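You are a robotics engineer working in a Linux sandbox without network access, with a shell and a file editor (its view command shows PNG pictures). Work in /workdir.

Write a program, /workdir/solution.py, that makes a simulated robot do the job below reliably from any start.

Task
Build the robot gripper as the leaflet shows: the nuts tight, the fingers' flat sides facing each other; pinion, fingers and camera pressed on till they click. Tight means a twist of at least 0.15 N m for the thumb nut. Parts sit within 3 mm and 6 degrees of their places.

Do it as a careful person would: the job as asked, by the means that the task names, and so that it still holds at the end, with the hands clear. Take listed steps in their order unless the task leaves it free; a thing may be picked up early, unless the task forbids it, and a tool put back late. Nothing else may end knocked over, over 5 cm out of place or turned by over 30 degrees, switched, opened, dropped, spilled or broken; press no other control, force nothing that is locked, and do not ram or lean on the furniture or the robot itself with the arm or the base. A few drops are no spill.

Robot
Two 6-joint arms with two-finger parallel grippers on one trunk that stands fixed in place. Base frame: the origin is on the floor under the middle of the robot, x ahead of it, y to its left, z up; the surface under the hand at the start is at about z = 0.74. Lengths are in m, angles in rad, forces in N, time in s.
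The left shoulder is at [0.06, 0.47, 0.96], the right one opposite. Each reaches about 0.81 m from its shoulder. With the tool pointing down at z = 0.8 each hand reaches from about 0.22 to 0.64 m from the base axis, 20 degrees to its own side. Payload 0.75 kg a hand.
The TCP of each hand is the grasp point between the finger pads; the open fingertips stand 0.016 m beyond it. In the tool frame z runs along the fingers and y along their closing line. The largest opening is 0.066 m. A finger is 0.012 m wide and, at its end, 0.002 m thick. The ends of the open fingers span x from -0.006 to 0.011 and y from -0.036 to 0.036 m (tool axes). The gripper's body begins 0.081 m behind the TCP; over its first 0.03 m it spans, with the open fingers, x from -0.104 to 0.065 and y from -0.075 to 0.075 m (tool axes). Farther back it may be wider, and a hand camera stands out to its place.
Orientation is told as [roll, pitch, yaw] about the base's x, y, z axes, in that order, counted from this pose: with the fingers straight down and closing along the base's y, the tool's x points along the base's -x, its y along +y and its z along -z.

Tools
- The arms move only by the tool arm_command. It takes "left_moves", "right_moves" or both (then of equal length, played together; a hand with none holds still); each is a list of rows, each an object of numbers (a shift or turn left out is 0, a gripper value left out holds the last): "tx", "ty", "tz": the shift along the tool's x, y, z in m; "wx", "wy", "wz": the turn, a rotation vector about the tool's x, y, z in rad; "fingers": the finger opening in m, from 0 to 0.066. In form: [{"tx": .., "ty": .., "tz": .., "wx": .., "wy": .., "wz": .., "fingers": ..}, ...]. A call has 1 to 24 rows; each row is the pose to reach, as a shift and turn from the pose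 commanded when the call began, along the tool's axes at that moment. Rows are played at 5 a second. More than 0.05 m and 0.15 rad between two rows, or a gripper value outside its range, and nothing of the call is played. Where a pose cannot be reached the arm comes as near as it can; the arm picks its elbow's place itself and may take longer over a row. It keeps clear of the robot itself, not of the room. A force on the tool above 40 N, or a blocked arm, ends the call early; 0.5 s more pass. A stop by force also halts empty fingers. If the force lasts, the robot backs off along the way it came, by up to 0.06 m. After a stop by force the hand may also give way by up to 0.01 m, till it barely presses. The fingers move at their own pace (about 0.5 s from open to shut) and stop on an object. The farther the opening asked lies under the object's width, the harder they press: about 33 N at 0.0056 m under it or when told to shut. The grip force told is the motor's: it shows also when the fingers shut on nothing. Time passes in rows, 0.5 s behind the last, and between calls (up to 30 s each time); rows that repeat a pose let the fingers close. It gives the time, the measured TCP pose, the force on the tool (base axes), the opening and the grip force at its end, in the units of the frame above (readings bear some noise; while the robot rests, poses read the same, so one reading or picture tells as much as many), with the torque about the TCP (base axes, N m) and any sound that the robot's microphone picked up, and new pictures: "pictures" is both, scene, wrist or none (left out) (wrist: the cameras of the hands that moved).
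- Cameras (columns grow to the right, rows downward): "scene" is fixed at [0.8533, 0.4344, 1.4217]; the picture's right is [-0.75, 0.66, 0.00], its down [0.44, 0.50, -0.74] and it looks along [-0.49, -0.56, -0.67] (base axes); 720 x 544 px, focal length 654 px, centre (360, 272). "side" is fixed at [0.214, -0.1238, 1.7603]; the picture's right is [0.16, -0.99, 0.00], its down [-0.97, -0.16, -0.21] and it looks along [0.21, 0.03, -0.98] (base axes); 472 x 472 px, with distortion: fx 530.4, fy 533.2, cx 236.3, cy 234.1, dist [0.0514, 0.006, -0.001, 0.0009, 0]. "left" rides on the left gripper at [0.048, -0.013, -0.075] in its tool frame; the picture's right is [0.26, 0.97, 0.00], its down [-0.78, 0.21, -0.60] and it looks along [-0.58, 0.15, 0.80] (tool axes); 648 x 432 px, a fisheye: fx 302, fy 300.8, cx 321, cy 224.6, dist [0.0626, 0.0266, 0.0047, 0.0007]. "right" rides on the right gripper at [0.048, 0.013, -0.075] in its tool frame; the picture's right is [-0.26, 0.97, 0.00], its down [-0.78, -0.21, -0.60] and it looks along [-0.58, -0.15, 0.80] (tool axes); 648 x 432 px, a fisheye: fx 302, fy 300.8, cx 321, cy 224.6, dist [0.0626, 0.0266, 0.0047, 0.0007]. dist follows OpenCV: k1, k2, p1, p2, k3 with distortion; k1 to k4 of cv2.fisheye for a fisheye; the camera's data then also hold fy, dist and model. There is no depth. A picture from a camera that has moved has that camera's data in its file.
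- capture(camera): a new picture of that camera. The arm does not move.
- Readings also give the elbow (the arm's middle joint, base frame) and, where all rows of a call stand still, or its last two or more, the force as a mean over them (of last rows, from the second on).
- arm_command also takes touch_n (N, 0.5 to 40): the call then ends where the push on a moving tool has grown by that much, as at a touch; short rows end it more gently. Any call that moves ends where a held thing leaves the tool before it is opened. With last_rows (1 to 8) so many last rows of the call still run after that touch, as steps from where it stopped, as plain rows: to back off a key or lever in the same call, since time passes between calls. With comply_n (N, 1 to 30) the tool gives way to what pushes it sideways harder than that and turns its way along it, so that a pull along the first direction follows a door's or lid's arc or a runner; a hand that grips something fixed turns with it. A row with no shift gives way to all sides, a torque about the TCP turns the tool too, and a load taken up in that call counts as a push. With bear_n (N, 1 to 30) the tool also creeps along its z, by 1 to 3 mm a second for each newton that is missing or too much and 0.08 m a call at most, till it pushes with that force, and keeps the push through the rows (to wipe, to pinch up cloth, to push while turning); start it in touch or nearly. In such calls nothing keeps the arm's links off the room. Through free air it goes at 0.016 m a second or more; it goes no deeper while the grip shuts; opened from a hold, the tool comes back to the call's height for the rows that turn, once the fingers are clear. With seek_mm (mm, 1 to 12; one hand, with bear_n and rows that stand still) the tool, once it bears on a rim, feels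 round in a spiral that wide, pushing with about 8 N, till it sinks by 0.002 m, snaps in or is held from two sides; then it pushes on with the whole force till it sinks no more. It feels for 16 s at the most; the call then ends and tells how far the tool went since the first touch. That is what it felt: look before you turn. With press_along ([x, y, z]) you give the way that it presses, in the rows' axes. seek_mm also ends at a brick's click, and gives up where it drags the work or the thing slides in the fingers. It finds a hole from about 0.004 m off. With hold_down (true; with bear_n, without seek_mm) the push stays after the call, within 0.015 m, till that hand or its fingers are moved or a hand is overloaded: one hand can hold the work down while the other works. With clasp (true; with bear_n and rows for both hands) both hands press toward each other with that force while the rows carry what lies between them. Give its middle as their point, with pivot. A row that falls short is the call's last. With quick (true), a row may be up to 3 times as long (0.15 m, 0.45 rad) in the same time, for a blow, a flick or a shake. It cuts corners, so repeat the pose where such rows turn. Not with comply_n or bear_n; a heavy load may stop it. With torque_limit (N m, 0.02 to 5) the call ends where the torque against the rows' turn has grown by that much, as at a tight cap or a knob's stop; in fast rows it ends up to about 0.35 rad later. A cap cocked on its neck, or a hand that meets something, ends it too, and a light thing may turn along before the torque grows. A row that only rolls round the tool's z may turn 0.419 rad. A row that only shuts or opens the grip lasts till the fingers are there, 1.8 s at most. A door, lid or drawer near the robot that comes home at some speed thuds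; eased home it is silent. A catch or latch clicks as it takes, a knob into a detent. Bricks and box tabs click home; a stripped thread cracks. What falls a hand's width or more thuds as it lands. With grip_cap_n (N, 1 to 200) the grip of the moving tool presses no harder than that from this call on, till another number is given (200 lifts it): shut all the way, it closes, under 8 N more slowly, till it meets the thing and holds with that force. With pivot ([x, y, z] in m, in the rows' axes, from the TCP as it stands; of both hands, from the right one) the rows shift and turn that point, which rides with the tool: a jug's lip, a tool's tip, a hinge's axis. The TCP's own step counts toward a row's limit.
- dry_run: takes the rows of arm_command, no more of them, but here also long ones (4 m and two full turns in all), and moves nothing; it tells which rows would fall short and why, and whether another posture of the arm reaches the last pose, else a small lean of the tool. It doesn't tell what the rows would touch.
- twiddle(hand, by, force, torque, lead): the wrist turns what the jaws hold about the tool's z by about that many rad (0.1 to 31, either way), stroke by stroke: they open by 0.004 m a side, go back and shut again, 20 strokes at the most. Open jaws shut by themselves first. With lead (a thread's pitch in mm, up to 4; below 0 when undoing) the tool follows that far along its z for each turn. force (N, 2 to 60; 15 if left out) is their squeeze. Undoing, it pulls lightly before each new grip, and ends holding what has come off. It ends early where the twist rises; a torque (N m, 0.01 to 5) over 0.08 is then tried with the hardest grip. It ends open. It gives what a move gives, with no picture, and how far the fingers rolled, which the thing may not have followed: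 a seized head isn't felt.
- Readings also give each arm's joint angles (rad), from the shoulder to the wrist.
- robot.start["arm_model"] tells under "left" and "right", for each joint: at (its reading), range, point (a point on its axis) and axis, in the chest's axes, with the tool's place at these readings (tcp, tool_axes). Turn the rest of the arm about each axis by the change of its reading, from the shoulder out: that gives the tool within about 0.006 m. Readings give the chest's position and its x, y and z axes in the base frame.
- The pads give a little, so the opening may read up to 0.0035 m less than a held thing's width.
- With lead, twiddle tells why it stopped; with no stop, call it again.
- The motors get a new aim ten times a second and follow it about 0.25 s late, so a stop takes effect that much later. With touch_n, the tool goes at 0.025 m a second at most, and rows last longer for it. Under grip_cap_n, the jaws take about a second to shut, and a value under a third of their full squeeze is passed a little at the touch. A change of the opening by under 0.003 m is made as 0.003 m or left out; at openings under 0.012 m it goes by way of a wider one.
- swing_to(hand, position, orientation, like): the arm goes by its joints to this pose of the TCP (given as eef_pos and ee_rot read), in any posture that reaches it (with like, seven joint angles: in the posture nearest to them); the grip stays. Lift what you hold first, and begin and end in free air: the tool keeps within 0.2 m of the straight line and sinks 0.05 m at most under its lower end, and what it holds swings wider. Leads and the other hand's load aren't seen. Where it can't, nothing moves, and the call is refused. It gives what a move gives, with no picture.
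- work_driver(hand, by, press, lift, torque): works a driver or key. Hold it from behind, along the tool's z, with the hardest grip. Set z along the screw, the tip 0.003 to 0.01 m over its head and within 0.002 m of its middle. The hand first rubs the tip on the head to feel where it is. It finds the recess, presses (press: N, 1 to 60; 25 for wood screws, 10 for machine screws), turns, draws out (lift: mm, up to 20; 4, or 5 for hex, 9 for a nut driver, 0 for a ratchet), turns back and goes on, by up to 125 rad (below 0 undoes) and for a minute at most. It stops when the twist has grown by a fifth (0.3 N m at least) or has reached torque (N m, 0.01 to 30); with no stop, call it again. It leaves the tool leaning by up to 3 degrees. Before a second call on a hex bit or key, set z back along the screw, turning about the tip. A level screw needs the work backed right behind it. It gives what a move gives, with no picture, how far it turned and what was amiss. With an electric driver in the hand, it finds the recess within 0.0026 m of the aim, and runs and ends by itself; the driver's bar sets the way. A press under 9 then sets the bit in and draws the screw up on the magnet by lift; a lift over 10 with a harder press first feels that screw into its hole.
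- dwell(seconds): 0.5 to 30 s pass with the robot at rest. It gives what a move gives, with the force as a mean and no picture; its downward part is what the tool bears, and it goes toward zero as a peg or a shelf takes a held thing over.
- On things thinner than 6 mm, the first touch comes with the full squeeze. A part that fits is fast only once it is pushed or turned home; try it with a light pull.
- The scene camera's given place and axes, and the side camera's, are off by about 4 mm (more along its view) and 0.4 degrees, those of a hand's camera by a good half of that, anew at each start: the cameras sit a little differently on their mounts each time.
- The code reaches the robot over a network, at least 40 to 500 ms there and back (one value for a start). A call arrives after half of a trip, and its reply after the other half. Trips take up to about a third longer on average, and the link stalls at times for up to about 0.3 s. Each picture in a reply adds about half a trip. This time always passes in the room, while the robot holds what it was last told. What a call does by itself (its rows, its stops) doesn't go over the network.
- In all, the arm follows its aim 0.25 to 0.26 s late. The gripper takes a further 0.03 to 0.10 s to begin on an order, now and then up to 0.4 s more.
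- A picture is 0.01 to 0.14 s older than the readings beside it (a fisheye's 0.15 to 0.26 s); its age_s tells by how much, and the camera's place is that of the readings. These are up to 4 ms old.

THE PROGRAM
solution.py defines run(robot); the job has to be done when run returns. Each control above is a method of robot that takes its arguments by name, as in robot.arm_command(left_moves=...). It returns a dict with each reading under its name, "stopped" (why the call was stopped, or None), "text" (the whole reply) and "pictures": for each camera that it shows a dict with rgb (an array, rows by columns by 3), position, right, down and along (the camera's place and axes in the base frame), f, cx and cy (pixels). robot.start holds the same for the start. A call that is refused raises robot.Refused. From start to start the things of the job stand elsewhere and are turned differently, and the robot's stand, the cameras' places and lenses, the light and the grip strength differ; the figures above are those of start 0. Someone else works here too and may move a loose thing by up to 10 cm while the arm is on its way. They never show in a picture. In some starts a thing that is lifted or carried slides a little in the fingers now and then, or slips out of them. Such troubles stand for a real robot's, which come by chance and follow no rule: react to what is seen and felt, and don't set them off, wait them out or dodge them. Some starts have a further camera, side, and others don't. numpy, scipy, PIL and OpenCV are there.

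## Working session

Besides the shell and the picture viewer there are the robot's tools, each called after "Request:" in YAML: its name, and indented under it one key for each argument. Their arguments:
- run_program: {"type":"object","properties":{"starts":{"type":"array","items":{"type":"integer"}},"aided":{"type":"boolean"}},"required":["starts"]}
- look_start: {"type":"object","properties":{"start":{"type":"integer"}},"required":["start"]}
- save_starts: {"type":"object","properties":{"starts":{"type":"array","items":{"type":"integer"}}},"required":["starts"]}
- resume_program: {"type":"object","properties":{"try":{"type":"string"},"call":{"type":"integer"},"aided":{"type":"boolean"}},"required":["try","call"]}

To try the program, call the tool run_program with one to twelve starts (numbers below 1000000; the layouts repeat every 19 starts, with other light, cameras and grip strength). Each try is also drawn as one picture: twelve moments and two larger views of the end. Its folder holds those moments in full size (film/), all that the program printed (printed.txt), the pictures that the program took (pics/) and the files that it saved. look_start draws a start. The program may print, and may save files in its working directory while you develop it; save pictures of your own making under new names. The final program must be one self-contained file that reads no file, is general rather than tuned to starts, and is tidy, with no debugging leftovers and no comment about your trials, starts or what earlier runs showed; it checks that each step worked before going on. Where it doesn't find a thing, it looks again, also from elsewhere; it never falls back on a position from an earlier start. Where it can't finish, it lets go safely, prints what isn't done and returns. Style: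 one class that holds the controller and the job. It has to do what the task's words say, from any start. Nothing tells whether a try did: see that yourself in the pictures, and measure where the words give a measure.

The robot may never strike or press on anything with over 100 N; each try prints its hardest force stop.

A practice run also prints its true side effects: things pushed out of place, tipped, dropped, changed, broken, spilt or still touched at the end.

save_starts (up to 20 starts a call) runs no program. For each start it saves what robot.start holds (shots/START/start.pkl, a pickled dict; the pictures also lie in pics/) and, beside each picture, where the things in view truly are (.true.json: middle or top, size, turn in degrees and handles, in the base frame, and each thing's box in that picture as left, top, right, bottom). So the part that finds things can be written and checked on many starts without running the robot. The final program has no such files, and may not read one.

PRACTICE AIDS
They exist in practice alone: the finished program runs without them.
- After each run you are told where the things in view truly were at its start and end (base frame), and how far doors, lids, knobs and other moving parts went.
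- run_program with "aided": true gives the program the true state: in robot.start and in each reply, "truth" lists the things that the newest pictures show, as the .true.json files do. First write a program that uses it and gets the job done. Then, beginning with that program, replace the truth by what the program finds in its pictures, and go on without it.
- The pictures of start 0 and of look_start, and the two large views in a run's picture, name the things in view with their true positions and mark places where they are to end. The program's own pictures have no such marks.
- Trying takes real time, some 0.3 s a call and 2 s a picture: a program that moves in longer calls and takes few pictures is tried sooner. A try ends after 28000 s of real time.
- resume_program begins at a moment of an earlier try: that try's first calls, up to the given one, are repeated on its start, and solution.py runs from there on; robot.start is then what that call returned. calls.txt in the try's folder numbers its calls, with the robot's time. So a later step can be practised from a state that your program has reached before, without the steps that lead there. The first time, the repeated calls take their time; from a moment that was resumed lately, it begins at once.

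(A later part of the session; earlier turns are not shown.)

Request:
run_program:
  starts: [0]
  aided: true

```text
start 0: the program ran to its end; ended at 23 s after 27 calls; force stops 0; side effects: none; picture: runs/003_start0/film.png
truly, at the start (base frame, m): servo middle [0.559, -0.009, 0.776], turned 127.0 degrees; rack track middle [0.348, 0.115, 0.758], turned -90.0 degrees; rack middle [0.328, -0.158, 0.763], turned 104.0 degrees; keeper strip middle [0.506, 0.115, 0.764], turned -90.0 degrees; fingertip pad middle [0.375, -0.343, 0.761], turned -147.0 degrees; rack middle [0.359, -0.423, 0.763], turned -11.0 degrees; keeper strip middle [0.552, 0.115, 0.764], turned -90.0 degrees; fingertip pad middle [0.294, -0.239, 0.761], turned -22.0 degrees; pinion middle [0.386, 0.238, 0.758], turned 90.0 degrees; finger middle [0.433, -0.255, 0.782], turned -90.0 degrees; finger middle [0.433, -0.31, 0.782], turned -90.0 degrees; thumb nut middle [0.538, -0.343, 0.758], turned -116.0 degrees; thumb nut middle [0.54, -0.073, 0.758], turned -53.0 degrees; thumb nut middle [0.478, -0.407, 0.758], turned 142.0 degrees; thumb nut middle [0.526, -0.242, 0.758], turned -81.0 degrees; wrist camera middle [0.476, 0.259, 0.771], turned 28.0 degrees
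truly, at the end (base frame, m): servo middle [0.559, -0.009, 0.776], turned 127.0 degrees; rack track middle [0.348, 0.115, 0.758], turned -90.0 degrees; rack middle [0.328, -0.158, 0.763], turned 104.0 degrees; keeper strip middle [0.506, 0.115, 0.764], turned -90.0 degrees; fingertip pad middle [0.375, -0.343, 0.761], turned -147.0 degrees; rack middle [0.359, -0.423, 0.763], turned -11.0 degrees; keeper strip middle [0.552, 0.115, 0.764], turned -90.0 degrees; fingertip pad middle [0.294, -0.239, 0.761], turned -22.0 degrees; pinion middle [0.386, 0.238, 0.758], turned 90.0 degrees; finger middle [0.433, -0.255, 0.782], turned -90.0 degrees; finger middle [0.433, -0.31, 0.782], turned -90.0 degrees; thumb nut middle [0.538, -0.343, 0.758], turned -116.0 degrees; thumb nut middle [0.54, -0.073, 0.758], turned -53.0 degrees; thumb nut middle [0.478, -0.407, 0.758], turned 142.0 degrees; thumb nut middle [0.526, -0.242, 0.758], turned -81.0 degrees; wrist camera middle [0.476, 0.259, 0.771], turned 28.0 degrees
-2.7, 1.3] 1.8
right cmd [ 0.52 -0.14  0.98] [ 0.  -0.4  0. ] got [0.5178, -0.1402, 0.9818] [0.005, -0.394, 0.0] None [-6.0, -5.9, -1.0] 3.5
time_s: 3.5
left_eef_pos: [0.3509, 0.3479, 0.997]
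left_ee_rot: [-0.005, 0.007, 0.002]
left_ft_force: [6.6, -3.9, 1.1]
left_wrist_torque: [0.14, 0.15, -0.04]
left_opening: 0.066
left_grip_force: 0.2
left_joint angles: [0.393, -0.117, 0.0, 1.916, 0.007, 1.347, 0.391]
left_elbow: [0.0821, 0.461, 1.2649]
right_eef_pos: [0.5178, -0.1402, 0.9818]
right_ee_rot: [0.005, -0.394, 0.0]
right_ft_force: [-6.0, -5.9, -1.0]
right_wrist_torque: [-0.06, 0.16, -0.05]
right_opening: 0.066
right_grip_force: 0.0
right_joint angles: [0.712, 0.534, 0.0, 1.108, -0.267, 1.204, 0.77]
right_elbow: [0.2139, -0.337, 1.1878]
right joints allow a turn about the tool's z of: [2.269, -3.84]
chest position: [-0.0, -0.0001, 0.9601]
chest axes: [[1.0, 0.0, 0.0], [0.0, 1.0, 0.0], [0.0, 0.0, 1.0]]
right cmd [ 0.62 -0.2   0.96] [ 0.  -0.4  0. ] got [0.6181, -0.2019, 0.9621] [0.007, -0.396, -0.007] None [-14.0, -8.6, -3.1] 5.0
right cmd [ 0.62 -0.12  0.96] [ 0.  -0.4  0. ] got [0.6197, -0.1517, 0.9694] [0.017, -0.41, 0.002] None [-1.3, -0.4, 1.8] 6.3
right cmd [ 0.62 -0.04  0.96] [ 0.  -0.4  0. ] got [0.6189, -0.1536, 0.9628] [0.009, -0.395, 0.0] None [-5.4, -3.0, 0.2] 7.5
right cmd [0.62 0.04 0.96] [ 0.  -0.4  0. ] got [0.6183, -0.1521, 0.9627] [0.007, -0.396, 0.0] None [-2.4, -2.4, 0.2] 8.5
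right cmd [ 0.58 -0.2   0.89] [ 0.  -0.4  0. ] got [0.5761, -0.3904, 0.8786] [0.01, -0.379, -0.007] None [11.9, 1.6, -1.8] 11.1
right cmd [ 0.58 -0.12  0.89] [ 0.  -0.4  0. ] got [0.5732, -0.3093, 0.8893] [0.014, -0.396, 0.001] None [-8.0, -3.4, -1.0] 12.5
right cmd [ 0.58 -0.04  0.89] [ 0.  -0.4  0. ] got [0.5732, -0.2301, 0.8909] [0.011, -0.394, 0.002] None [-8.9, -5.2, -1.4] 13.9
right cmd [0.58 0.04 0.89] [ 0.  -0.4  0. ] got [0.5732, -0.1508, 0.8917] [0.007, -0.395, 0.004] None [-11.0, -7.6, -0.9] 15.6
right cmd [ 0.56 -0.2   0.84] [ 0.  -0.4  0. ] got [0.5559, -0.3908, 0.8305] [0.01, -0.38, -0.005] None [9.5, 2.4, -3.6] 18.0
right cmd [ 0.56 -0.12  0.84] [ 0.  -0.4  0. ] got [0.5548, -0.3092, 0.8423] [0.012, -0.396, 0.0] None [-7.4, -3.3, 0.4] 19.4
right cmd [ 0.56 -0.04  0.84] [ 0.  -0.4  0. ] got [0.5549, -0.2314, 0.8401] [0.009, -0.396, 0.002] None [-7.8, -5.3, 1.1] 20.8
right cmd [0.56 0.04 0.84] [ 0.  -0.4  0. ] got [0.5547, -0.1504, 0.8427] [0.007, -0.396, 0.002] None [-9.1, -6.2, 1.5] 22.5
dict_keys(['stopped', 'text', 'taken', 'truth', 'pictures']) taken
```

```bash
cd /workdir; ls runs/003_start0 runs/003_start0/pics | head -60; head -3 runs/003_start0/printed.txt; head -c 900 runs/003_start0/calls.txt; python3 -c "
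import cv2,glob,numpy as np
fs=sorted(glob.glob('runs/003_start0/pics/*right.png'));print(fs)
ims=[cv2.imread(f)[::-1,::-1] for f in fs]
ims=[ims[i] for i in (1,3,8,9,12,13)]
cv2.imwrite('tmp/a.png',np.vstack([np.hstack(ims[i:i+2]) for i in (0,2,4)]))"
```

```text
runs/003_start0:
calls.txt
film
film.png
pics
printed.txt
solution.py

runs/003_start0/pics:
000_left.json
000_left.png
000_right.json
000_right.png
000_scene.json
000_scene.png
000_side.json
000_side.png
002_right.json
002_right.png
002_scene.json
002_scene.png
004_right.json
004_right.png
006_right.json
006_right.png
008_right.json
008_right.png
011_right.json
011_right.png
013_right.json
013_right.png
015_right.json
015_right.png
018_right.json
018_right.png
020_right.json
020_right.png
022_right.json
022_right.png
025_right.json
025_right.png
027_right.json
027_right.png
029_right.json
029_right.png
030_right.json
030_right.png
/workdir/runs/003_start0 True 2
left cmd [0.35 0.35 1.  ] [0. 0. 0.] got [0.3511, 0.3478, 0.9971] [-0.005, 0.007, 0.002] None [6.6, -2.7, 1.3] 1.8
right cmd [ 0.52 -0.14  0.98] [ 0.  -0.4  0. ] got [0.5178, -0.1402, 0.9818] [0.005, -0.394, 0.0] None [-6.0, -5.9, -1.0] 3.5
1 1.8 s arm_command
2 3.5 s arm_command
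3 5.0 s arm_command
4 5.2 s capture
5 6.3 s arm_command
6 6.5 s capture
7 7.5 s arm_command
8 7.6 s capture
9 8.5 s arm_command
10 8.6 s capture
11 11.1 s arm_command
12 11.2 s capture
13 12.5 s arm_command
14 12.6 s capture
15 13.9 s arm_command
16 14.1 s capture
17 15.6 s arm_command
18 15.7 s capture
19 18.0 s arm_command
20 18.1 s capture
21 19.4 s arm_command
22 19.5 s capture
23 20.8 s arm_command
24 21.0 s capture
25 22.5 s arm_command
26 22.6 s capture
27 22.8 s capture
['runs/003_start0/pics/000_right.png', 'runs/003_start0/pics/002_right.png', 'runs/003_start0/pics/004_right.png', 'runs/003_start0/pics/006_right.png', 'runs/003_start0/pics/008_right.png', 'runs/003_start0/pics/011_right.png', 'runs/003_start0/pics/013_right.png', 'runs/003_start0/pics/015_right.png', 'runs/003_start0/pics/018_right.png', 'runs/003_start0/pics/020_right.png', 'runs/003_start0/pics/022_right.png', 'runs/003_start0/pics/025_right.png', 'runs/003_start0/pics/027_right.png', 'runs/003_start0/pics/029_right.png', 'runs/003_start0/pics/030_right.png']
```

View /workdir/tmp/a.png

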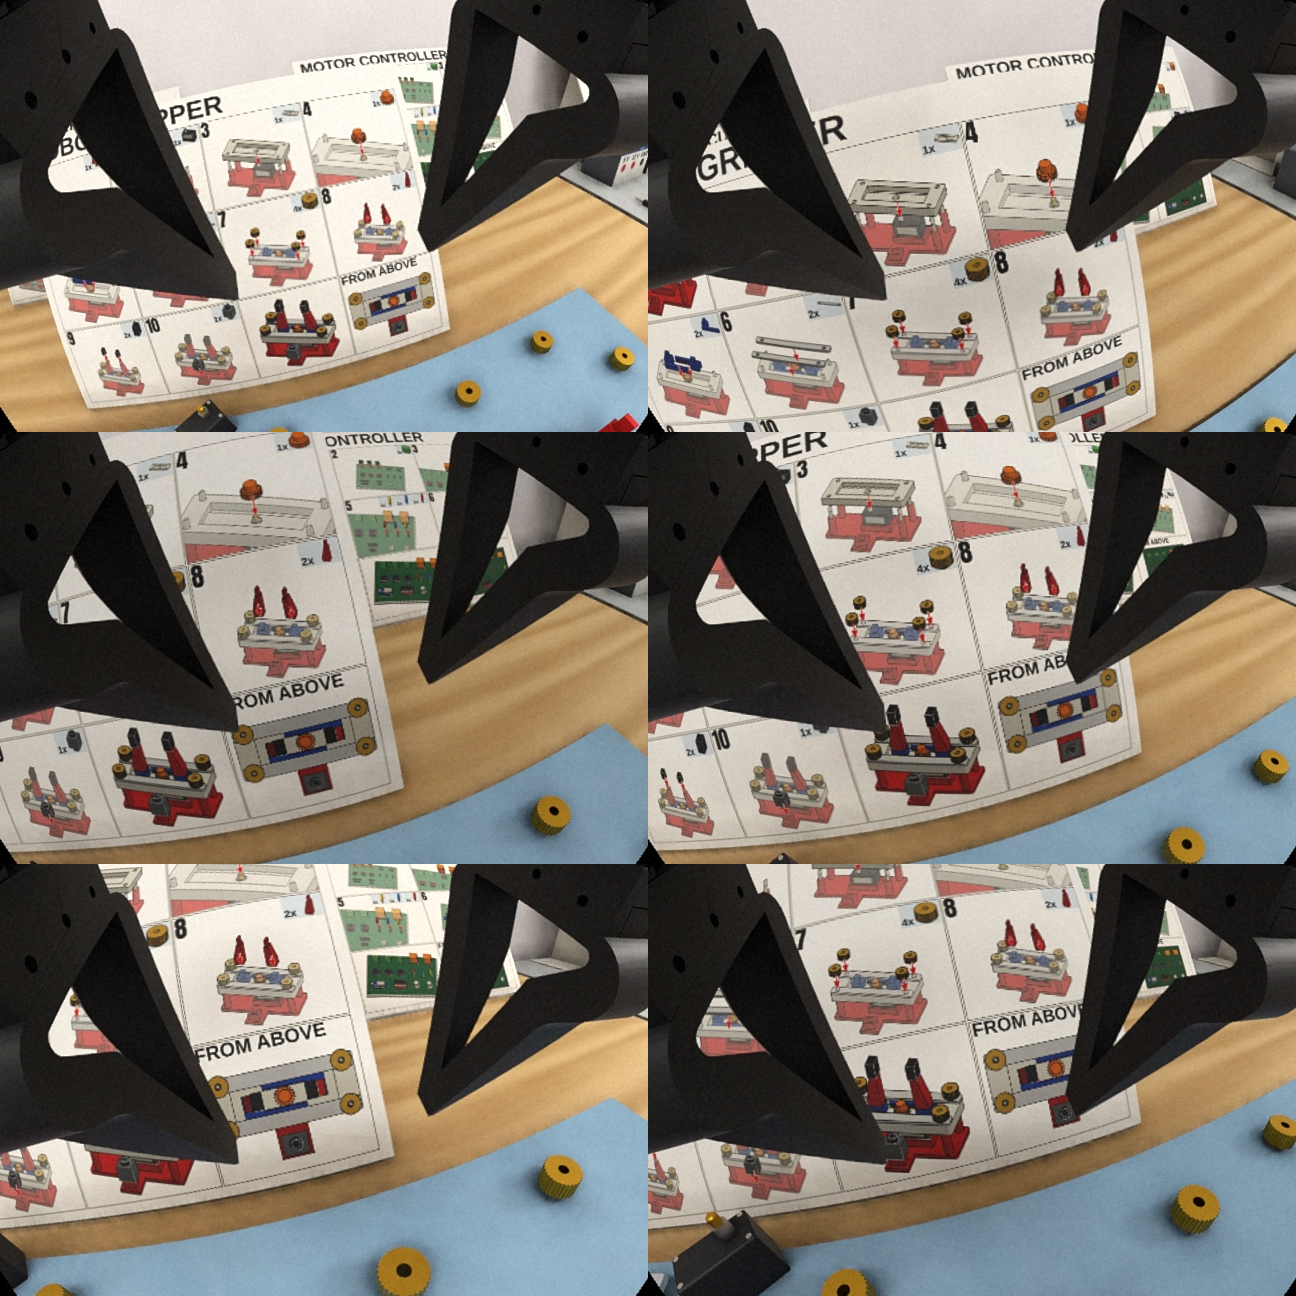

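```bash
mkdir -p /workdir/dev; cd /workdir/dev; cat > lib.py <<'EOF'
import numpy as np, json, cv2, pickle, glob, os, time
from scipy.spatial.transform import Rotation as Rot
R0=np.diag([-1.,1,-1])
def rpy(r): return Rot.from_euler('xyz',r).as_matrix()@R0
def torpy(R): return Rot.from_matrix(R@R0).as_euler('xyz')
def rv(w): return Rot.from_rotvec(np.asarray(w,float)).as_matrix()
def logR(R): return Rot.from_matrix(R).as_rotvec()
def T(R=None,p=None):
    M=np.eye(4)
    if R is not None: M[:3,:3]=R
    if p is not None: M[:3,3]=p
    return M
def inv(M): return T(M[:3,:3].T,-M[:3,:3].T@M[:3,3])
def ap(M,P): return np.asarray(P)@M[:3,:3].T+M[:3,3]
def unit(v): v=np.asarray(v,float); return v/np.linalg.norm(v)
class Cam:
    def __init__(s,d,rgb=None):
        s.d=d; s.rgb=d.get('rgb') if rgb is None else rgb
        R=np.array([d['right'],d['down'],d['along']],float).T
        u,_,vt=np.linalg.svd(R); s.T=T(u@vt,d['position'])
        s.f=np.array([d['f'],d.get('fy',d['f'])]); s.c=np.array([d['cx'],d['cy']]); s.model=d.get('model'); s.k=np.array(d.get('dist',[0]*5),float)
    def pc(s,P):
        P=np.asarray(P,float); x,y,z=P[...,0],P[...,1],P[...,2]; k=s.k
        if s.model=='fisheye':
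            r=np.hypot(x,y)+1e-12; t=np.arctan2(r,z); t2=t*t
            g=t*(1+t2*(k[0]+t2*(k[1]+t2*(k[2]+t2*k[3]))))/r
            return np.stack([x*g,y*g],-1)*s.f+s.c
        x=x/z;y=y/z;r2=x*x+y*y; g=1+r2*(k[0]+r2*(k[1]+r2*k[4]))
        return np.stack([x*g+2*k[2]*x*y+k[3]*(r2+2*x*x),y*g+k[2]*(r2+2*y*y)+2*k[3]*x*y],-1)*s.f+s.c
    def proj(s,P): return s.pc(ap(inv(s.T),P))
    def rc(s,uv):
        q=(np.asarray(uv,float)-s.c)/s.f; k=s.k
        if s.model=='fisheye':
            d=np.linalg.norm(q,axis=-1)+1e-12; t=d.copy()
            for _ in range(8):
                t2=t*t; t=t-(t*(1+t2*(k[0]+t2*(k[1]+t2*(k[2]+t2*k[3]))))-d)/(1+t2*(3*k[0]+t2*(5*k[1]+t2*(7*k[2]+t2*9*k[3]))))
            return np.concatenate([q*(np.sin(t)/d)[...,None],np.cos(t)[...,None]],-1)
        p=q.copy()
        for _ in range(8):
            p=p+q-(s.pc(np.concatenate([p,np.ones(p.shape[:-1]+(1,))],-1))-s.c)/s.f
        v=np.concatenate([p,np.ones(p.shape[:-1]+(1,))],-1); return v/np.linalg.norm(v,axis=-1,keepdims=True)
    def ray(s,uv): return s.rc(uv)@s.T[:3,:3].T
    def hit(s,uv,z):
        r=s.ray(uv); o=s.T[:3,3]; return o+r*((z-o[2])/r[...,2])[...,None]
def load(f):
    f=f.replace('.png','').replace('.json','')
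    return Cam(json.load(open(f+'.json')),cv2.imread(f+'.png')[:,:,::-1].copy())
def grid(ims,n):
    h=max(i.shape[0] for i in ims); w=max(i.shape[1] for i in ims)
    ims=[np.pad(i,((0,h-i.shape[0]),(0,w-i.shape[1]),(0,0))) for i in ims]
    while len(ims)%n: ims.append(ims[0]*0)
    return np.vstack([np.hstack(ims[i:i+n]) for i in range(0,len(ims),n)])
def save(f,rgb): cv2.imwrite(f,np.ascontiguousarray(rgb[:,:,::-1]))
class Kin:
    def __init__(s,m):
        J=[0,1,3,4,5,6]; s.q0=np.array(m['at'])[J]; s.lim=np.array(m['range'])[J]
        s.pt=np.array(m['point'])[J]+[0,0,0.9601]; s.ax=np.array([unit(m['axis'][j]) for j in J])
        u,_,vt=np.linalg.svd(np.array(m['tool_axes']).T); s.M=T(u@vt,np.array(m['tcp'])+[0,0,0.9601])
    def fk(s,q,jac=False):
        M=np.eye(4); A=[];P=[]
        for a,p,d in zip(s.ax,s.pt,np.asarray(q)-s.q0):
            A.append(M[:3,:3]@a);P.append(ap(M,p))
            R=rv(a*d); M=M@T(R,p-R@p)
        M=M@s.M
        if jac:
            A=np.array(A);P=np.array(P); return M,np.vstack([np.cross(A,M[:3,3]-P).T,A.T])
        return M
class A:
    def __init__(s,robot):
        s.r=robot; s.last=robot.start
        s.cmd={h:(np.array(robot.start[h+'_eef_pos']),rpy(robot.start[h+'_ee_rot'])) for h in('left','right')}
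        s.log=[]
    def pose(s,h): return T(rpy(s.last[h+'_ee_rot']),s.last[h+'_eef_pos'])
    def reach(s,h,p,R):
        return np.linalg.norm(np.array(p)-0.2*R[:,2]-[0.06,0.47 if h=='left' else -0.47,0.96])
    def go(s,h,p,R,step=0.04,pictures=None,fingers=None,quiet=False,**kw):
        p=np.array(p,float)
        if s.reach(h,p,R)>0.6: print('UNREACHABLE',h,p,s.reach(h,p,R)); return None
        while True:
            p0,Ra=s.cmd[h]
            d=Ra.T@(p-p0); w=logR(Ra.T@R)
            n=max(1,int(np.ceil(max(np.linalg.norm(d)/step,np.linalg.norm(w)/0.13))))
            m=min(n,22)
            rows=[dict(zip(('tx','ty','tz','wx','wy','wz'),map(float,np.r_[d,w]*i/n))) for i in range(1,m+1)]
            if fingers is not None: rows[0]['fingers']=fingers
            if m==n: rows.append(rows[-1])
            a={h+'_moves':rows}; a.update(kw)
            if pictures and m==n: a['pictures']=pictures
            s.last=s.r.arm_command(**a)
            s.cmd[h]=(p0+Ra@d*m/n, Ra@rv(w*m/n))
            if m==n or s.last['stopped']: break
        if not quiet: print(h,'cmd',p.round(4),torpy(R).round(3),'got',s.last[h+'_eef_pos'],s.last[h+'_ee_rot'],s.last['stopped'],s.last[h+'_ft_force'],s.last[h+'_opening'],s.last['time_s'])
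        return s.last
EOF
python3 -c "
from lib import *
c=load('../shots/0/pics/000_side')
print(c.hit([[147,128],[360,160]],0.74), c.hit([[73,135],[433,188],[447,341],[43,281]],0.75))
s=load('../shots/0/pics/000_scene')
print(s.hit([[345,502]],0.74), s.hit([[258,296],[369,327],[327,361]],0.755))
r=load('../runs/003_start0/pics/002_right')
print(r.hit([[648-88,432-408],[648-450,432-329]],0.74))
r2=load('../runs/003_start0/pics/006_right')
def tri(cs,uvs):
    A=0;b=0
    for c,uv in zip(cs,uvs):
        d=c.ray(uv);P=np.eye(3)-np.outer(d,d);A=A+P;b=b+P@c.T[:3,3]
    return np.linalg.solve(A,b)
print(tri([r,r2],[[648-307,432-108],[648-(969-648),432-133]]),tri([r,r2],[[648-326,432-198],[648-(1001-648),432-262]]))
"

```

```text
[[ 0.61740447  0.12645386  0.74      ]
 [ 0.61837894 -0.31126457  0.74      ]] [[ 0.5743739   0.26765218  0.75      ]
 [ 0.57904888 -0.4567545   0.75      ]
 [ 0.28987364 -0.50601587  0.75      ]
 [ 0.27838808  0.25867991  0.75      ]]
[[0.61826122 0.14352471 0.74      ]] [[ 0.50770063 -0.18170818  0.755     ]
 [ 0.42753061 -0.02760579  0.755     ]
 [ 0.51059643 -0.01872283  0.755     ]]
[[ 0.60572674  0.13969845  0.74      ]
 [ 0.60691996 -0.28014123  0.74      ]]
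[ 0.66764323 -0.16222876  0.98361002] [ 0.68490592 -0.17297305  0.89457993]
```

```bash
cd /workdir/dev; python3 -c "
from lib import *
s=load('../shots/0/pics/000_scene')
for uv in [(345,502),(65,292),(180,458)]:
    r=s.ray(uv);o=s.T[:3,3];print(o+r*(0.14-o[1])/r[1])
"
cd ..; cat > solution.py <<'EOF'
import sys; sys.path.insert(0,'/workdir/dev')
from lib import *
def run(robot):
    a=A(robot)
    up=unit([0.45,0,0.89]); n=np.array([-up[2],0,up[0]])
    for h,cols in (('left',(0,1)),('right',(2,3))):
        sg=1 if h=='left' else -1
        a.go('right' if h=='left' else 'left',[0.33,-0.35*sg,1.0],rpy([0,0,0]))
        for c in cols:
            for row in (0,1,2):
                P=np.array([0.615,0.135-0.109*(c+0.5),0.74])+up*(0.26-0.1*row)
                R=rpy([0,-1.25,-0.35*sg])
                d=unit(R@[-0.62,0,0.78])
                cam=P-d*0.145
                p=cam-R@[0.048,-0.013*sg,-0.075]
                if a.go(h,p,R) is not None: robot.capture(camera=h)
        a.go(h,[0.42,0.1*sg,1.0],rpy([0,-0.5,0]))
EOF
```

```text
[0.61541312 0.14       0.73173944]
[0.80358219 0.14       1.17997694]
[0.77380307 0.14       0.98837851]
```

```bash
cd /workdir; sed -i 's/0.45,0,0.89/0.38,0,0.92/' solution.py
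```

```text
(no output)
```

Request:
run_program:
  starts: [0]

```text
start 0: the program ran to its end; ended at 33 s after 28 calls; force stops 2, the hardest at 46 N; side effects: none; picture: runs/004_start0/film.png
truly, at the start (base frame, m): servo middle [0.559, -0.009, 0.776], turned 127.0 degrees; rack track middle [0.348, 0.115, 0.758], turned -90.0 degrees; rack middle [0.328, -0.158, 0.763], turned 104.0 degrees; keeper strip middle [0.506, 0.115, 0.764], turned -90.0 degrees; fingertip pad middle [0.375, -0.343, 0.761], turned -147.0 degrees; rack middle [0.359, -0.423, 0.763], turned -11.0 degrees; keeper strip middle [0.552, 0.115, 0.764], turned -90.0 degrees; fingertip pad middle [0.294, -0.239, 0.761], turned -22.0 degrees; pinion middle [0.386, 0.238, 0.758], turned 90.0 degrees; finger middle [0.433, -0.255, 0.782], turned -90.0 degrees; finger middle [0.433, -0.31, 0.782], turned -90.0 degrees; thumb nut middle [0.538, -0.343, 0.758], turned -116.0 degrees; thumb nut middle [0.54, -0.073, 0.758], turned -53.0 degrees; thumb nut middle [0.478, -0.407, 0.758], turned 142.0 degrees; thumb nut middle [0.526, -0.242, 0.758], turned -81.0 degrees; wrist camera middle [0.476, 0.259, 0.771], turned 28.0 degrees
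truly, at the end (base frame, m): servo middle [0.554, -0.002, 0.776], turned 124.0 degrees; rack track middle [0.348, 0.115, 0.758], turned -90.0 degrees; rack middle [0.328, -0.158, 0.763], turned 104.0 degrees; keeper strip middle [0.506, 0.115, 0.764], turned -90.0 degrees; fingertip pad middle [0.375, -0.343, 0.761], turned -147.0 degrees; rack middle [0.359, -0.423, 0.763], turned -11.0 degrees; keeper strip middle [0.552, 0.115, 0.764], turned -90.0 degrees; fingertip pad middle [0.294, -0.239, 0.761], turned -22.0 degrees; pinion middle [0.386, 0.238, 0.758], turned 90.0 degrees; finger middle [0.433, -0.255, 0.782], turned -90.0 degrees; finger middle [0.433, -0.31, 0.782], turned -90.0 degrees; thumb nut middle [0.538, -0.343, 0.758], turned -116.0 degrees; thumb nut middle [0.54, -0.073, 0.758], turned -53.0 degrees; thumb nut middle [0.478, -0.407, 0.758], turned 142.0 degrees; thumb nut middle [0.526, -0.242, 0.758], turned -81.0 degrees; wrist camera middle [0.476, 0.259, 0.771], turned 28.0 degrees
1.  ] [0. 0. 0.] got [0.3318, -0.3495, 0.9991] [0.004, 0.0, -0.004] None [7.1, 3.2, 1.4] 0.066 2.0
left cmd [0.6719 0.1098 0.9524] [-0.   -1.25 -0.35] got [0.671, 0.1121, 0.9518] [0.003, -1.239, -0.353] None [-5.8, 4.1, 3.8] 0.066 5.1
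left cmd [0.6337 0.1098 0.86  ] [-0.   -1.25 -0.35] got [0.6346, 0.1094, 0.8662] [-0.024, -1.253, -0.323] None [1.4, -1.4, 2.2] 0.066 6.7
left cmd [0.5955 0.1098 0.7675] [-0.   -1.25 -0.35] got [0.6105, 0.1095, 0.8034] [-0.035, -1.262, -0.309] stopped in row 4 (left hand): the force on the tool passed its limit at 40 N (the readings are from after the stop); the commanded pose is now the measured one [-2.2, 1.6, 2.6] 0.066 8.3
left cmd [6.719e-01 8.000e-04 9.524e-01] [-0.   -1.25 -0.35] got [0.6868, 0.0088, 0.9887] [-0.019, -1.262, -0.316] None [-2.2, 3.8, 2.3] 0.066 10.7
left cmd [6.337e-01 8.000e-04 8.600e-01] [-0.   -1.25 -0.35] got [0.6499, 0.0037, 0.8867] [-0.018, -1.25, -0.33] None [7.1, -5.8, -4.0] 0.066 12.4
left cmd [0.5955 0.0008 0.7675] [-0.   -1.25 -0.35] got [0.6155, 0.0002, 0.8149] [-0.056, -1.274, -0.292] None [1.4, -1.0, 3.0] 0.066 14.0
left cmd [0.42 0.1  1.  ] [ 0.  -0.5  0. ] got [0.4322, 0.1034, 1.0252] [0.006, -0.499, 0.007] None [0.4, -0.3, -4.3] 0.066 16.6
left cmd [0.33 0.35 1.  ] [0. 0. 0.] got [0.3432, 0.3491, 1.0325] [-0.021, -0.012, 0.014] None [5.6, -2.7, 1.2] 0.066 18.9
right cmd [ 0.6719 -0.1668  0.9524] [ 0.   -1.25  0.35] got [0.6713, -0.1661, 0.9469] [-0.002, -1.234, 0.353] None [-8.7, -2.4, 3.3] 0.066 22.0
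right cmd [ 0.6337 -0.1668  0.86  ] [ 0.   -1.25  0.35] got [0.6358, -0.1671, 0.8622] [0.009, -1.25, 0.338] None [2.6, 1.1, 2.0] 0.066 23.6
right cmd [ 0.5955 -0.1668  0.7675] [ 0.   -1.25  0.35] got [0.6096, -0.1677, 0.7892] [-0.051, -1.29, 0.392] None [-1.5, -3.1, 17.4] 0.066 25.2
right cmd [ 0.6719 -0.2758  0.9524] [ 0.   -1.25  0.35] got [0.6535, -0.2521, 0.8925] [-0.05, -1.211, 0.382] None [-0.3, 0.7, -5.8] 0.066 27.0
right cmd [ 0.6337 -0.2758  0.86  ] [ 0.   -1.25  0.35] got [0.621, -0.2502, 0.8249] [-0.049, -1.248, 0.379] None [2.6, 0.7, 4.1] 0.066 28.7
right cmd [ 0.5955 -0.2758  0.7675] [ 0.   -1.25  0.35] got [0.6056, -0.2534, 0.7902] [-0.044, -1.297, 0.361] stopped in row 4 (right hand): the force on the tool passed its limit at 46 N (the readings are from after the stop); the commanded pose is now the measured one [-5.6, -2.4, 7.5] 0.066 30.2
right cmd [ 0.42 -0.1   1.  ] [ 0.  -0.5  0. ] got [0.421, -0.076, 1.0112] [-0.005, -0.559, -0.026] None [-5.5, -10.3, -3.5] 0.066 33.0
```

```bash
cd /workdir/dev; python3 -c "
from lib import *
fs=sorted(glob.glob('../runs/004_start0/pics/*t.png'))[2:];print(len(fs))
ims=[cv2.resize(load(f).rgb[::-1,::-1][130:432,130:530],None,fx=1.25,fy=1.25,interpolation=cv2.INTER_CUBIC) for f in fs]
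save('../tmp/a.png',grid([ims[i] for i in (0,3,6,9,1,4,7,10,2,5,8,11)],4))"
```

```text
12
```

View /workdir/tmp/a.png

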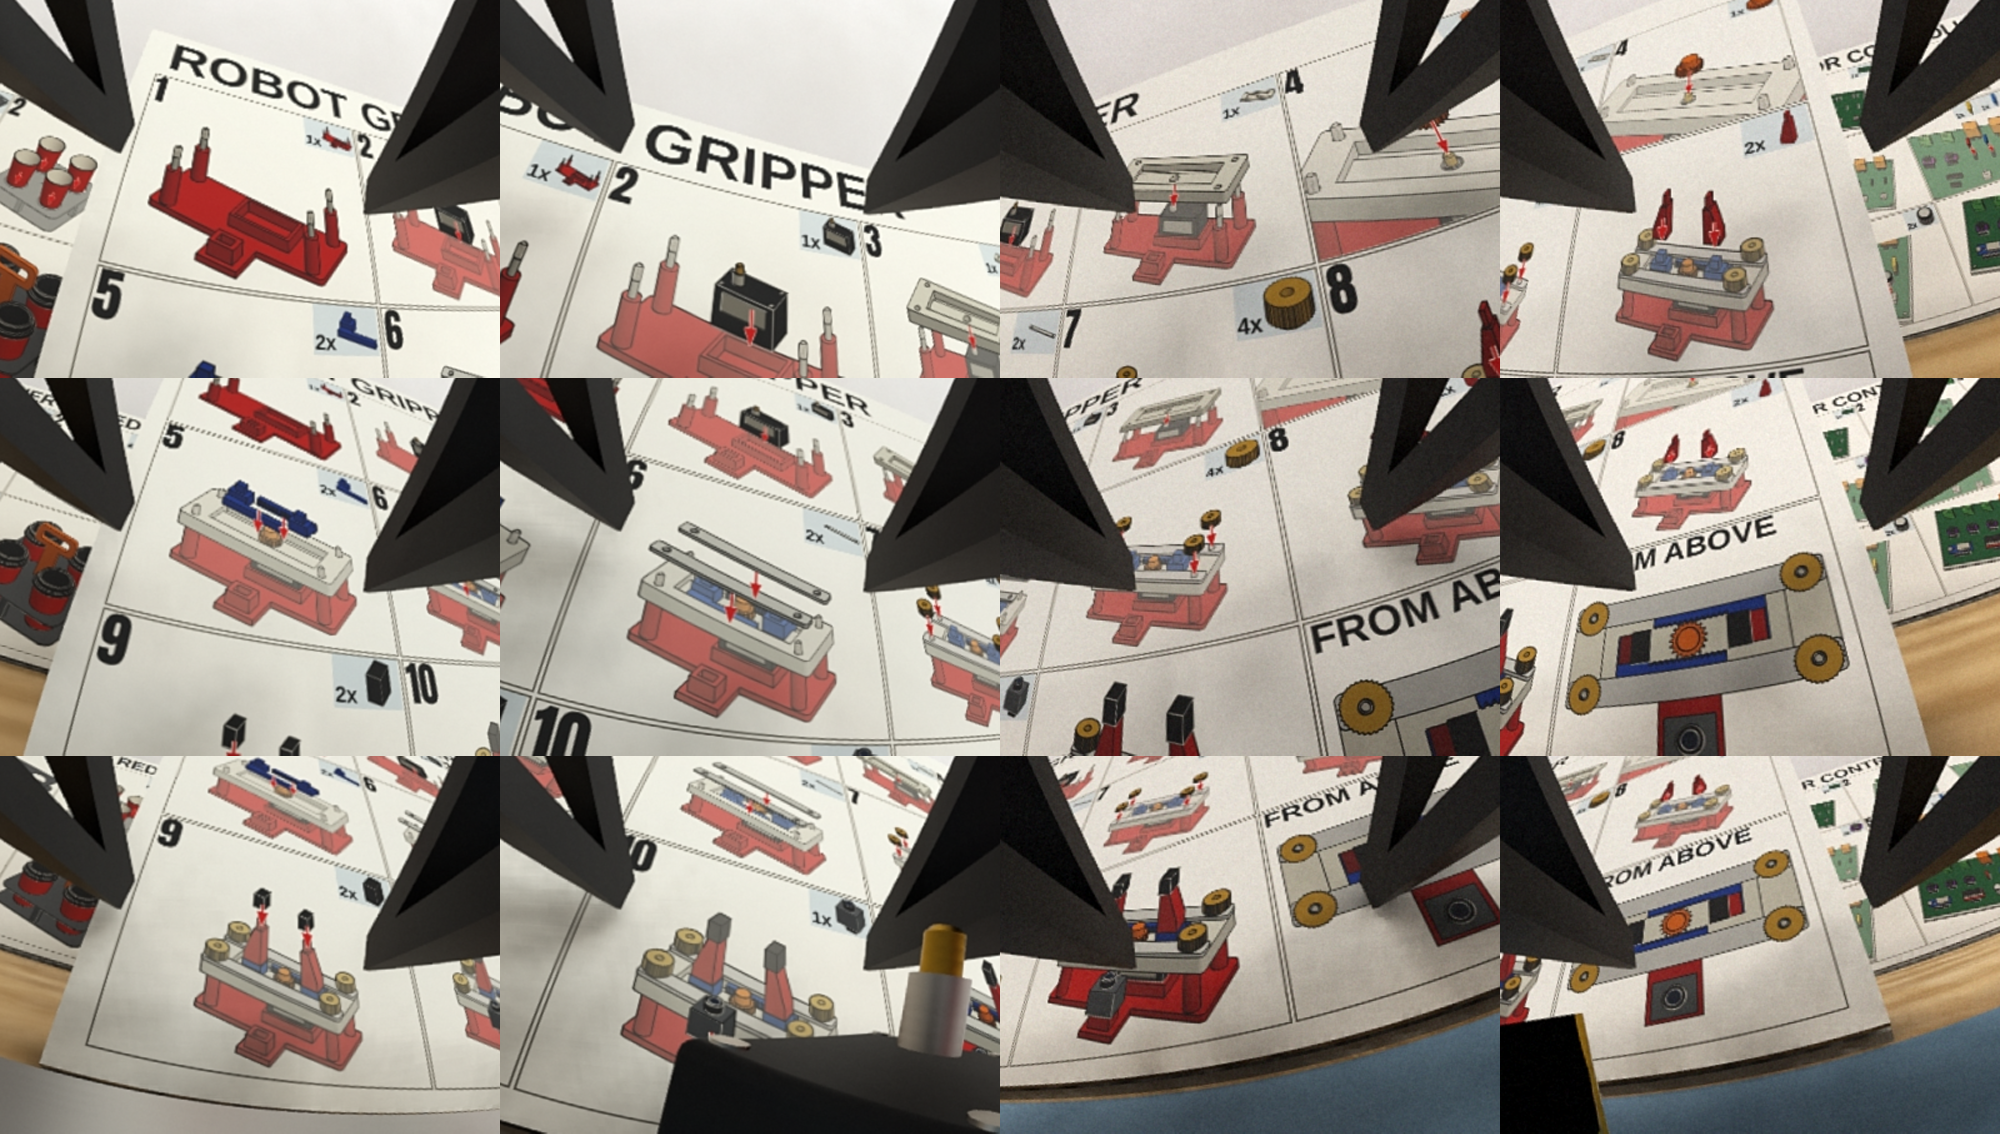

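```bash
cd /workdir; cat > solution.py <<'EOF'
import sys; sys.path.insert(0,'/workdir/dev')
from lib import *
def run(robot):
    a=A(robot)
    def view(h,P,R,dist,tag):
        sg=1 if h=='left' else -1
        d=unit(R@[-0.40,0,0.92])
        p=np.array(P)-d*dist-R@[0.048,-0.013*sg,-0.075]
        if a.go(h,p,R,quiet=True) is not None:
            c=robot.capture(camera=h); print(tag,a.last['stopped'])
            pickle.dump((c['pictures'][h],{k:v for k,v in a.last.items() if k!='pictures'}),open(tag+'.pkl','wb'))
    a.go('left',[0.33,0.35,1.0],rpy([0,0,0]))
    k=0
    for R in ([0,0,0],[0,0,0.9],[0,0,-0.9],[0,-0.5,0],[0,0.3,0.8]):
        view('right',[0.465,-0.095,0.78],rpy(R),0.175,f'base{k}');k+=1
    for n,P,top in (('finger',[0.433,-0.255,0.79],0.16),('rack',[0.328,-0.158,0.763],0.14),('pad',[0.294,-0.239,0.761],0.135),('nut',[0.526,-0.242,0.758],0.135)):
        for k,R in enumerate(([0,0,0],[0,0,1.3],[0,0,-1.3],[0,0,2.5])):
            a.go('right',a.cmd['right'][0]*[1,1,0]+[0,0,0.86],a.cmd['right'][1],quiet=True)
            if n=='nut' and k: continue
            a.go('right',[P[0],P[1],0.86],rpy(R),quiet=True)
            view('right',P,rpy(R),top,f'{n}{k}')
    a.go('right',[0.33,-0.35,0.95],rpy([0,0,0]))
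    for n,P,top in (('track',[0.348,0.115,0.76],0.15),('pinion',[0.386,0.238,0.758],0.135),('cam',[0.476,0.259,0.771],0.14),('keeper',[0.506,0.115,0.764],0.15),('servo',[0.559,-0.009,0.776],0.16)):
        for k,R in enumerate(([0,0,0],[0,0,1.3],[0,0,-1.3])):
            R=rpy(R)
            if n=='servo': R=rv([-0.45,-0.45,0])@R
            a.go('left',a.cmd['left'][0]*[1,1,0]+[0,0,0.86],a.cmd['left'][1],quiet=True)
            a.go('left',[P[0],P[1],0.86],R,quiet=True)
            view('left',P,R,top,f'{n}{k}')
    a.go('left',[0.33,0.10,0.95],rpy([0,0,0]))
    a.go('right',[0.33,-0.10,0.92],rpy([1.0,0,1.57])*1 if 0 else rv([0.8,0,0])@rpy([0,0,1.57]),pictures='both')
    a.go('left',[0.33,0.10,0.95],rpy([0,0,1.57]));robot.capture(camera='right')
    a.go('left',[0.33,0.10,0.95],rpy([0,0,1.57]),fingers=0.0);robot.capture(camera='right');robot.capture(camera='left')
EOF
cd dev; python3 -c "
from lib import *
ims=[load('../shots/7/pics/000_scene').rgb[0:240,130:430],load('../shots/9/pics/000_scene').rgb[0:280,100:400],load('../shots/6/pics/000_scene').rgb[0:280,150:450]]
save('../tmp/a.png',cv2.resize((255*(grid(ims,3)/255.)**0.5).astype(np.uint8),None,fx=2,fy=2,interpolation=cv2.INTER_CUBIC))"
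```

```text
(no output)
```

Request:
run_program:
  starts: [0]
  aided: true

```text
start 0: the program ran to its end; ended at 179 s after 132 calls; force stops 0; side effects: none; picture: runs/005_start0/film.png
truly, at the start (base frame, m): servo middle [0.559, -0.009, 0.776], turned 127.0 degrees; rack track middle [0.348, 0.115, 0.758], turned -90.0 degrees; rack middle [0.328, -0.158, 0.763], turned 104.0 degrees; keeper strip middle [0.506, 0.115, 0.764], turned -90.0 degrees; fingertip pad middle [0.375, -0.343, 0.761], turned -147.0 degrees; rack middle [0.359, -0.423, 0.763], turned -11.0 degrees; keeper strip middle [0.552, 0.115, 0.764], turned -90.0 degrees; fingertip pad middle [0.294, -0.239, 0.761], turned -22.0 degrees; pinion middle [0.386, 0.238, 0.758], turned 90.0 degrees; finger middle [0.433, -0.255, 0.782], turned -90.0 degrees; finger middle [0.433, -0.31, 0.782], turned -90.0 degrees; thumb nut middle [0.538, -0.343, 0.758], turned -116.0 degrees; thumb nut middle [0.54, -0.073, 0.758], turned -53.0 degrees; thumb nut middle [0.478, -0.407, 0.758], turned 142.0 degrees; thumb nut middle [0.526, -0.242, 0.758], turned -81.0 degrees; wrist camera middle [0.476, 0.259, 0.771], turned 28.0 degrees
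truly, at the end (base frame, m): servo middle [0.559, -0.009, 0.776], turned 127.0 degrees; rack track middle [0.348, 0.115, 0.758], turned -90.0 degrees; rack middle [0.328, -0.158, 0.763], turned 104.0 degrees; keeper strip middle [0.506, 0.115, 0.764], turned -90.0 degrees; fingertip pad middle [0.375, -0.343, 0.761], turned -147.0 degrees; rack middle [0.359, -0.423, 0.763], turned -11.0 degrees; keeper strip middle [0.552, 0.115, 0.764], turned -90.0 degrees; fingertip pad middle [0.294, -0.239, 0.761], turned -22.0 degrees; pinion middle [0.386, 0.238, 0.758], turned 90.0 degrees; finger middle [0.433, -0.292, 0.768], turned -91.0 degrees; finger middle [0.433, -0.351, 0.759], turned 118.0 degrees; thumb nut middle [0.538, -0.343, 0.758], turned -116.0 degrees; thumb nut middle [0.54, -0.073, 0.758], turned -53.0 degrees; thumb nut middle [0.478, -0.407, 0.758], turned 142.0 degrees; thumb nut middle [0.526, -0.242, 0.758], turned -81.0 degrees; wrist camera middle [0.476, 0.259, 0.771], turned 28.0 degrees
left cmd [0.33 0.35 1.  ] [0. 0. 0.] got [0.3313, 0.3478, 0.9983] [-0.005, 0.003, 0.002] None [6.2, -2.4, 1.2] 0.066 1.9
base0 None
base1 None
base2 None
base3 None
UNREACHABLE right [ 0.47743209 -0.10085865  0.86810466] 0.624118280562713
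finger0 None
finger1 None
finger2 None
finger3 None
rack0 None
rack1 None
rack2 None
rack3 None
pad0 None
pad1 None
pad2 None
pad3 None
nut0 None
right cmd [ 0.33 -0.35  0.95] [0. 0. 0.] got [0.4091, -0.1863, 0.8251] [-0.124, -0.002, -2.513] None [1.1, 0.7, -4.6] 0.066 76.9
track0 None
track1 None
track2 None
pinion0 None
pinion1 None
pinion2 None
cam0 None
cam1 None
cam2 None
keeper0 None
keeper1 None
keeper2 None
servo0 None
servo1 None
servo2 None
left cmd [0.33 0.1  0.95] [0. 0. 0.] got [0.3308, 0.1003, 0.9426] [0.012, -0.005, -0.005] None [6.5, -9.4, -1.0] 0.066 169.9
right cmd [ 0.33 -0.1   0.92] [ 1.00e-03 -8.00e-01  1.57e+00] got [0.5593, -0.3776, 0.7792] [0.049, -0.672, -0.985] None [1.1, 1.2, 2.7] 0.066 173.5
left cmd [0.33 0.1  0.95] [0.   0.   1.57] got [0.3288, 0.1008, 0.9447] [0.004, -0.014, 1.564] None [1.3, -1.4, -1.9] 0.066 177.1
left cmd [0.33 0.1  0.95] [0.   0.   1.57] got [0.329, 0.1005, 0.945] [0.004, -0.013, 1.567] None [1.0, -2.7, 0.2] 0.0 178.7
```

View /workdir/tmp/a.png

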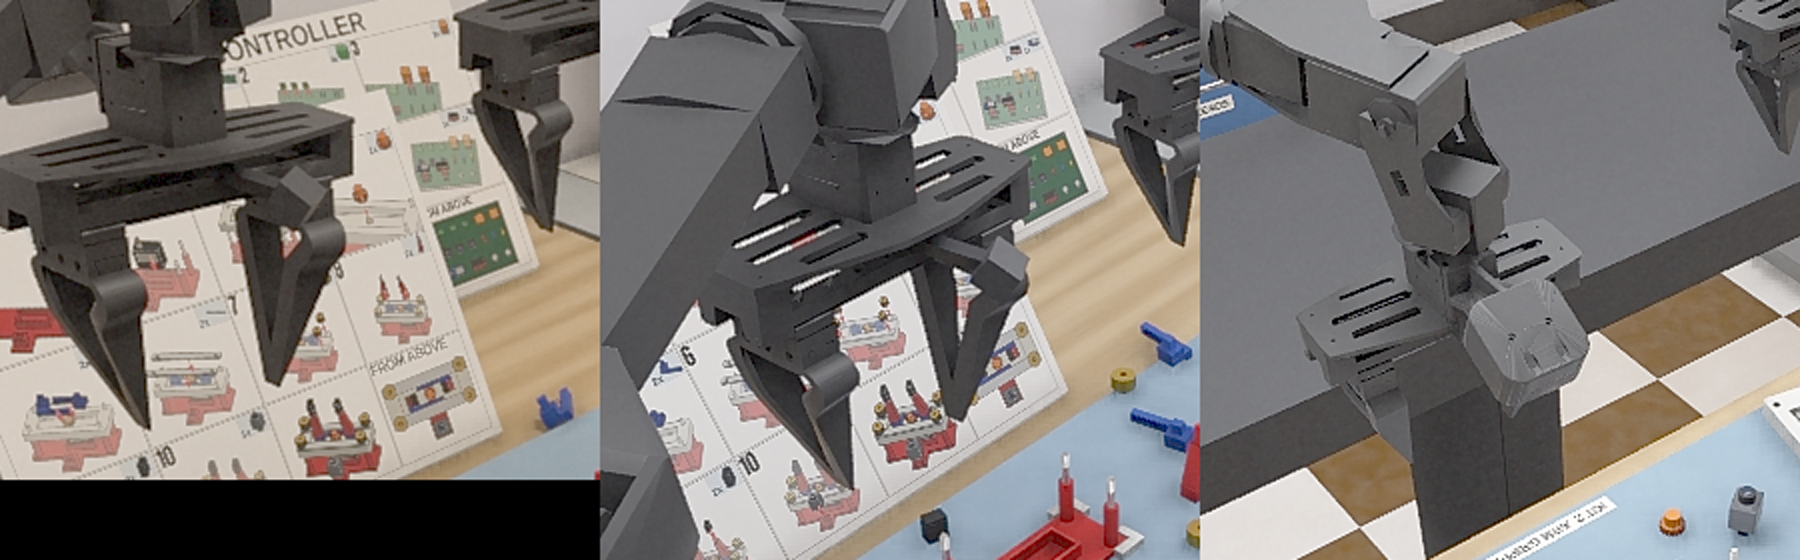

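```bash
cd /workdir/dev; cat >> lib.py <<'EOF'
def lp(f):
    p,r=pickle.load(open(f,'rb')); c=Cam(p); c.r=r; return c
def up(im,k=2,g=1.0):
    if g!=1: im=(255*(im/255.)**g).astype(np.uint8)
    return cv2.resize(np.ascontiguousarray(im),None,fx=k,fy=k,interpolation=cv2.INTER_CUBIC)
EOF
python3 -c "
from lib import *
D='../runs/005_start0/'
ims=[up(lp(D+n+'.pkl').rgb[::-1,::-1],1.5) for n in ('base0','base1','base2','base3')]
save('../tmp/a.png',grid(ims,2))
ims=[up(lp(D+n+'.pkl').rgb[::-1,::-1][170:370,210:440],2,0.8) for n in ('finger0','finger1','finger2','finger3','rack0','rack1','rack2','rack3','pad0','pad1','pinion0','cam0')]
save('../tmp/b.png',grid(ims,4))
"
```

```text
(no output)
```

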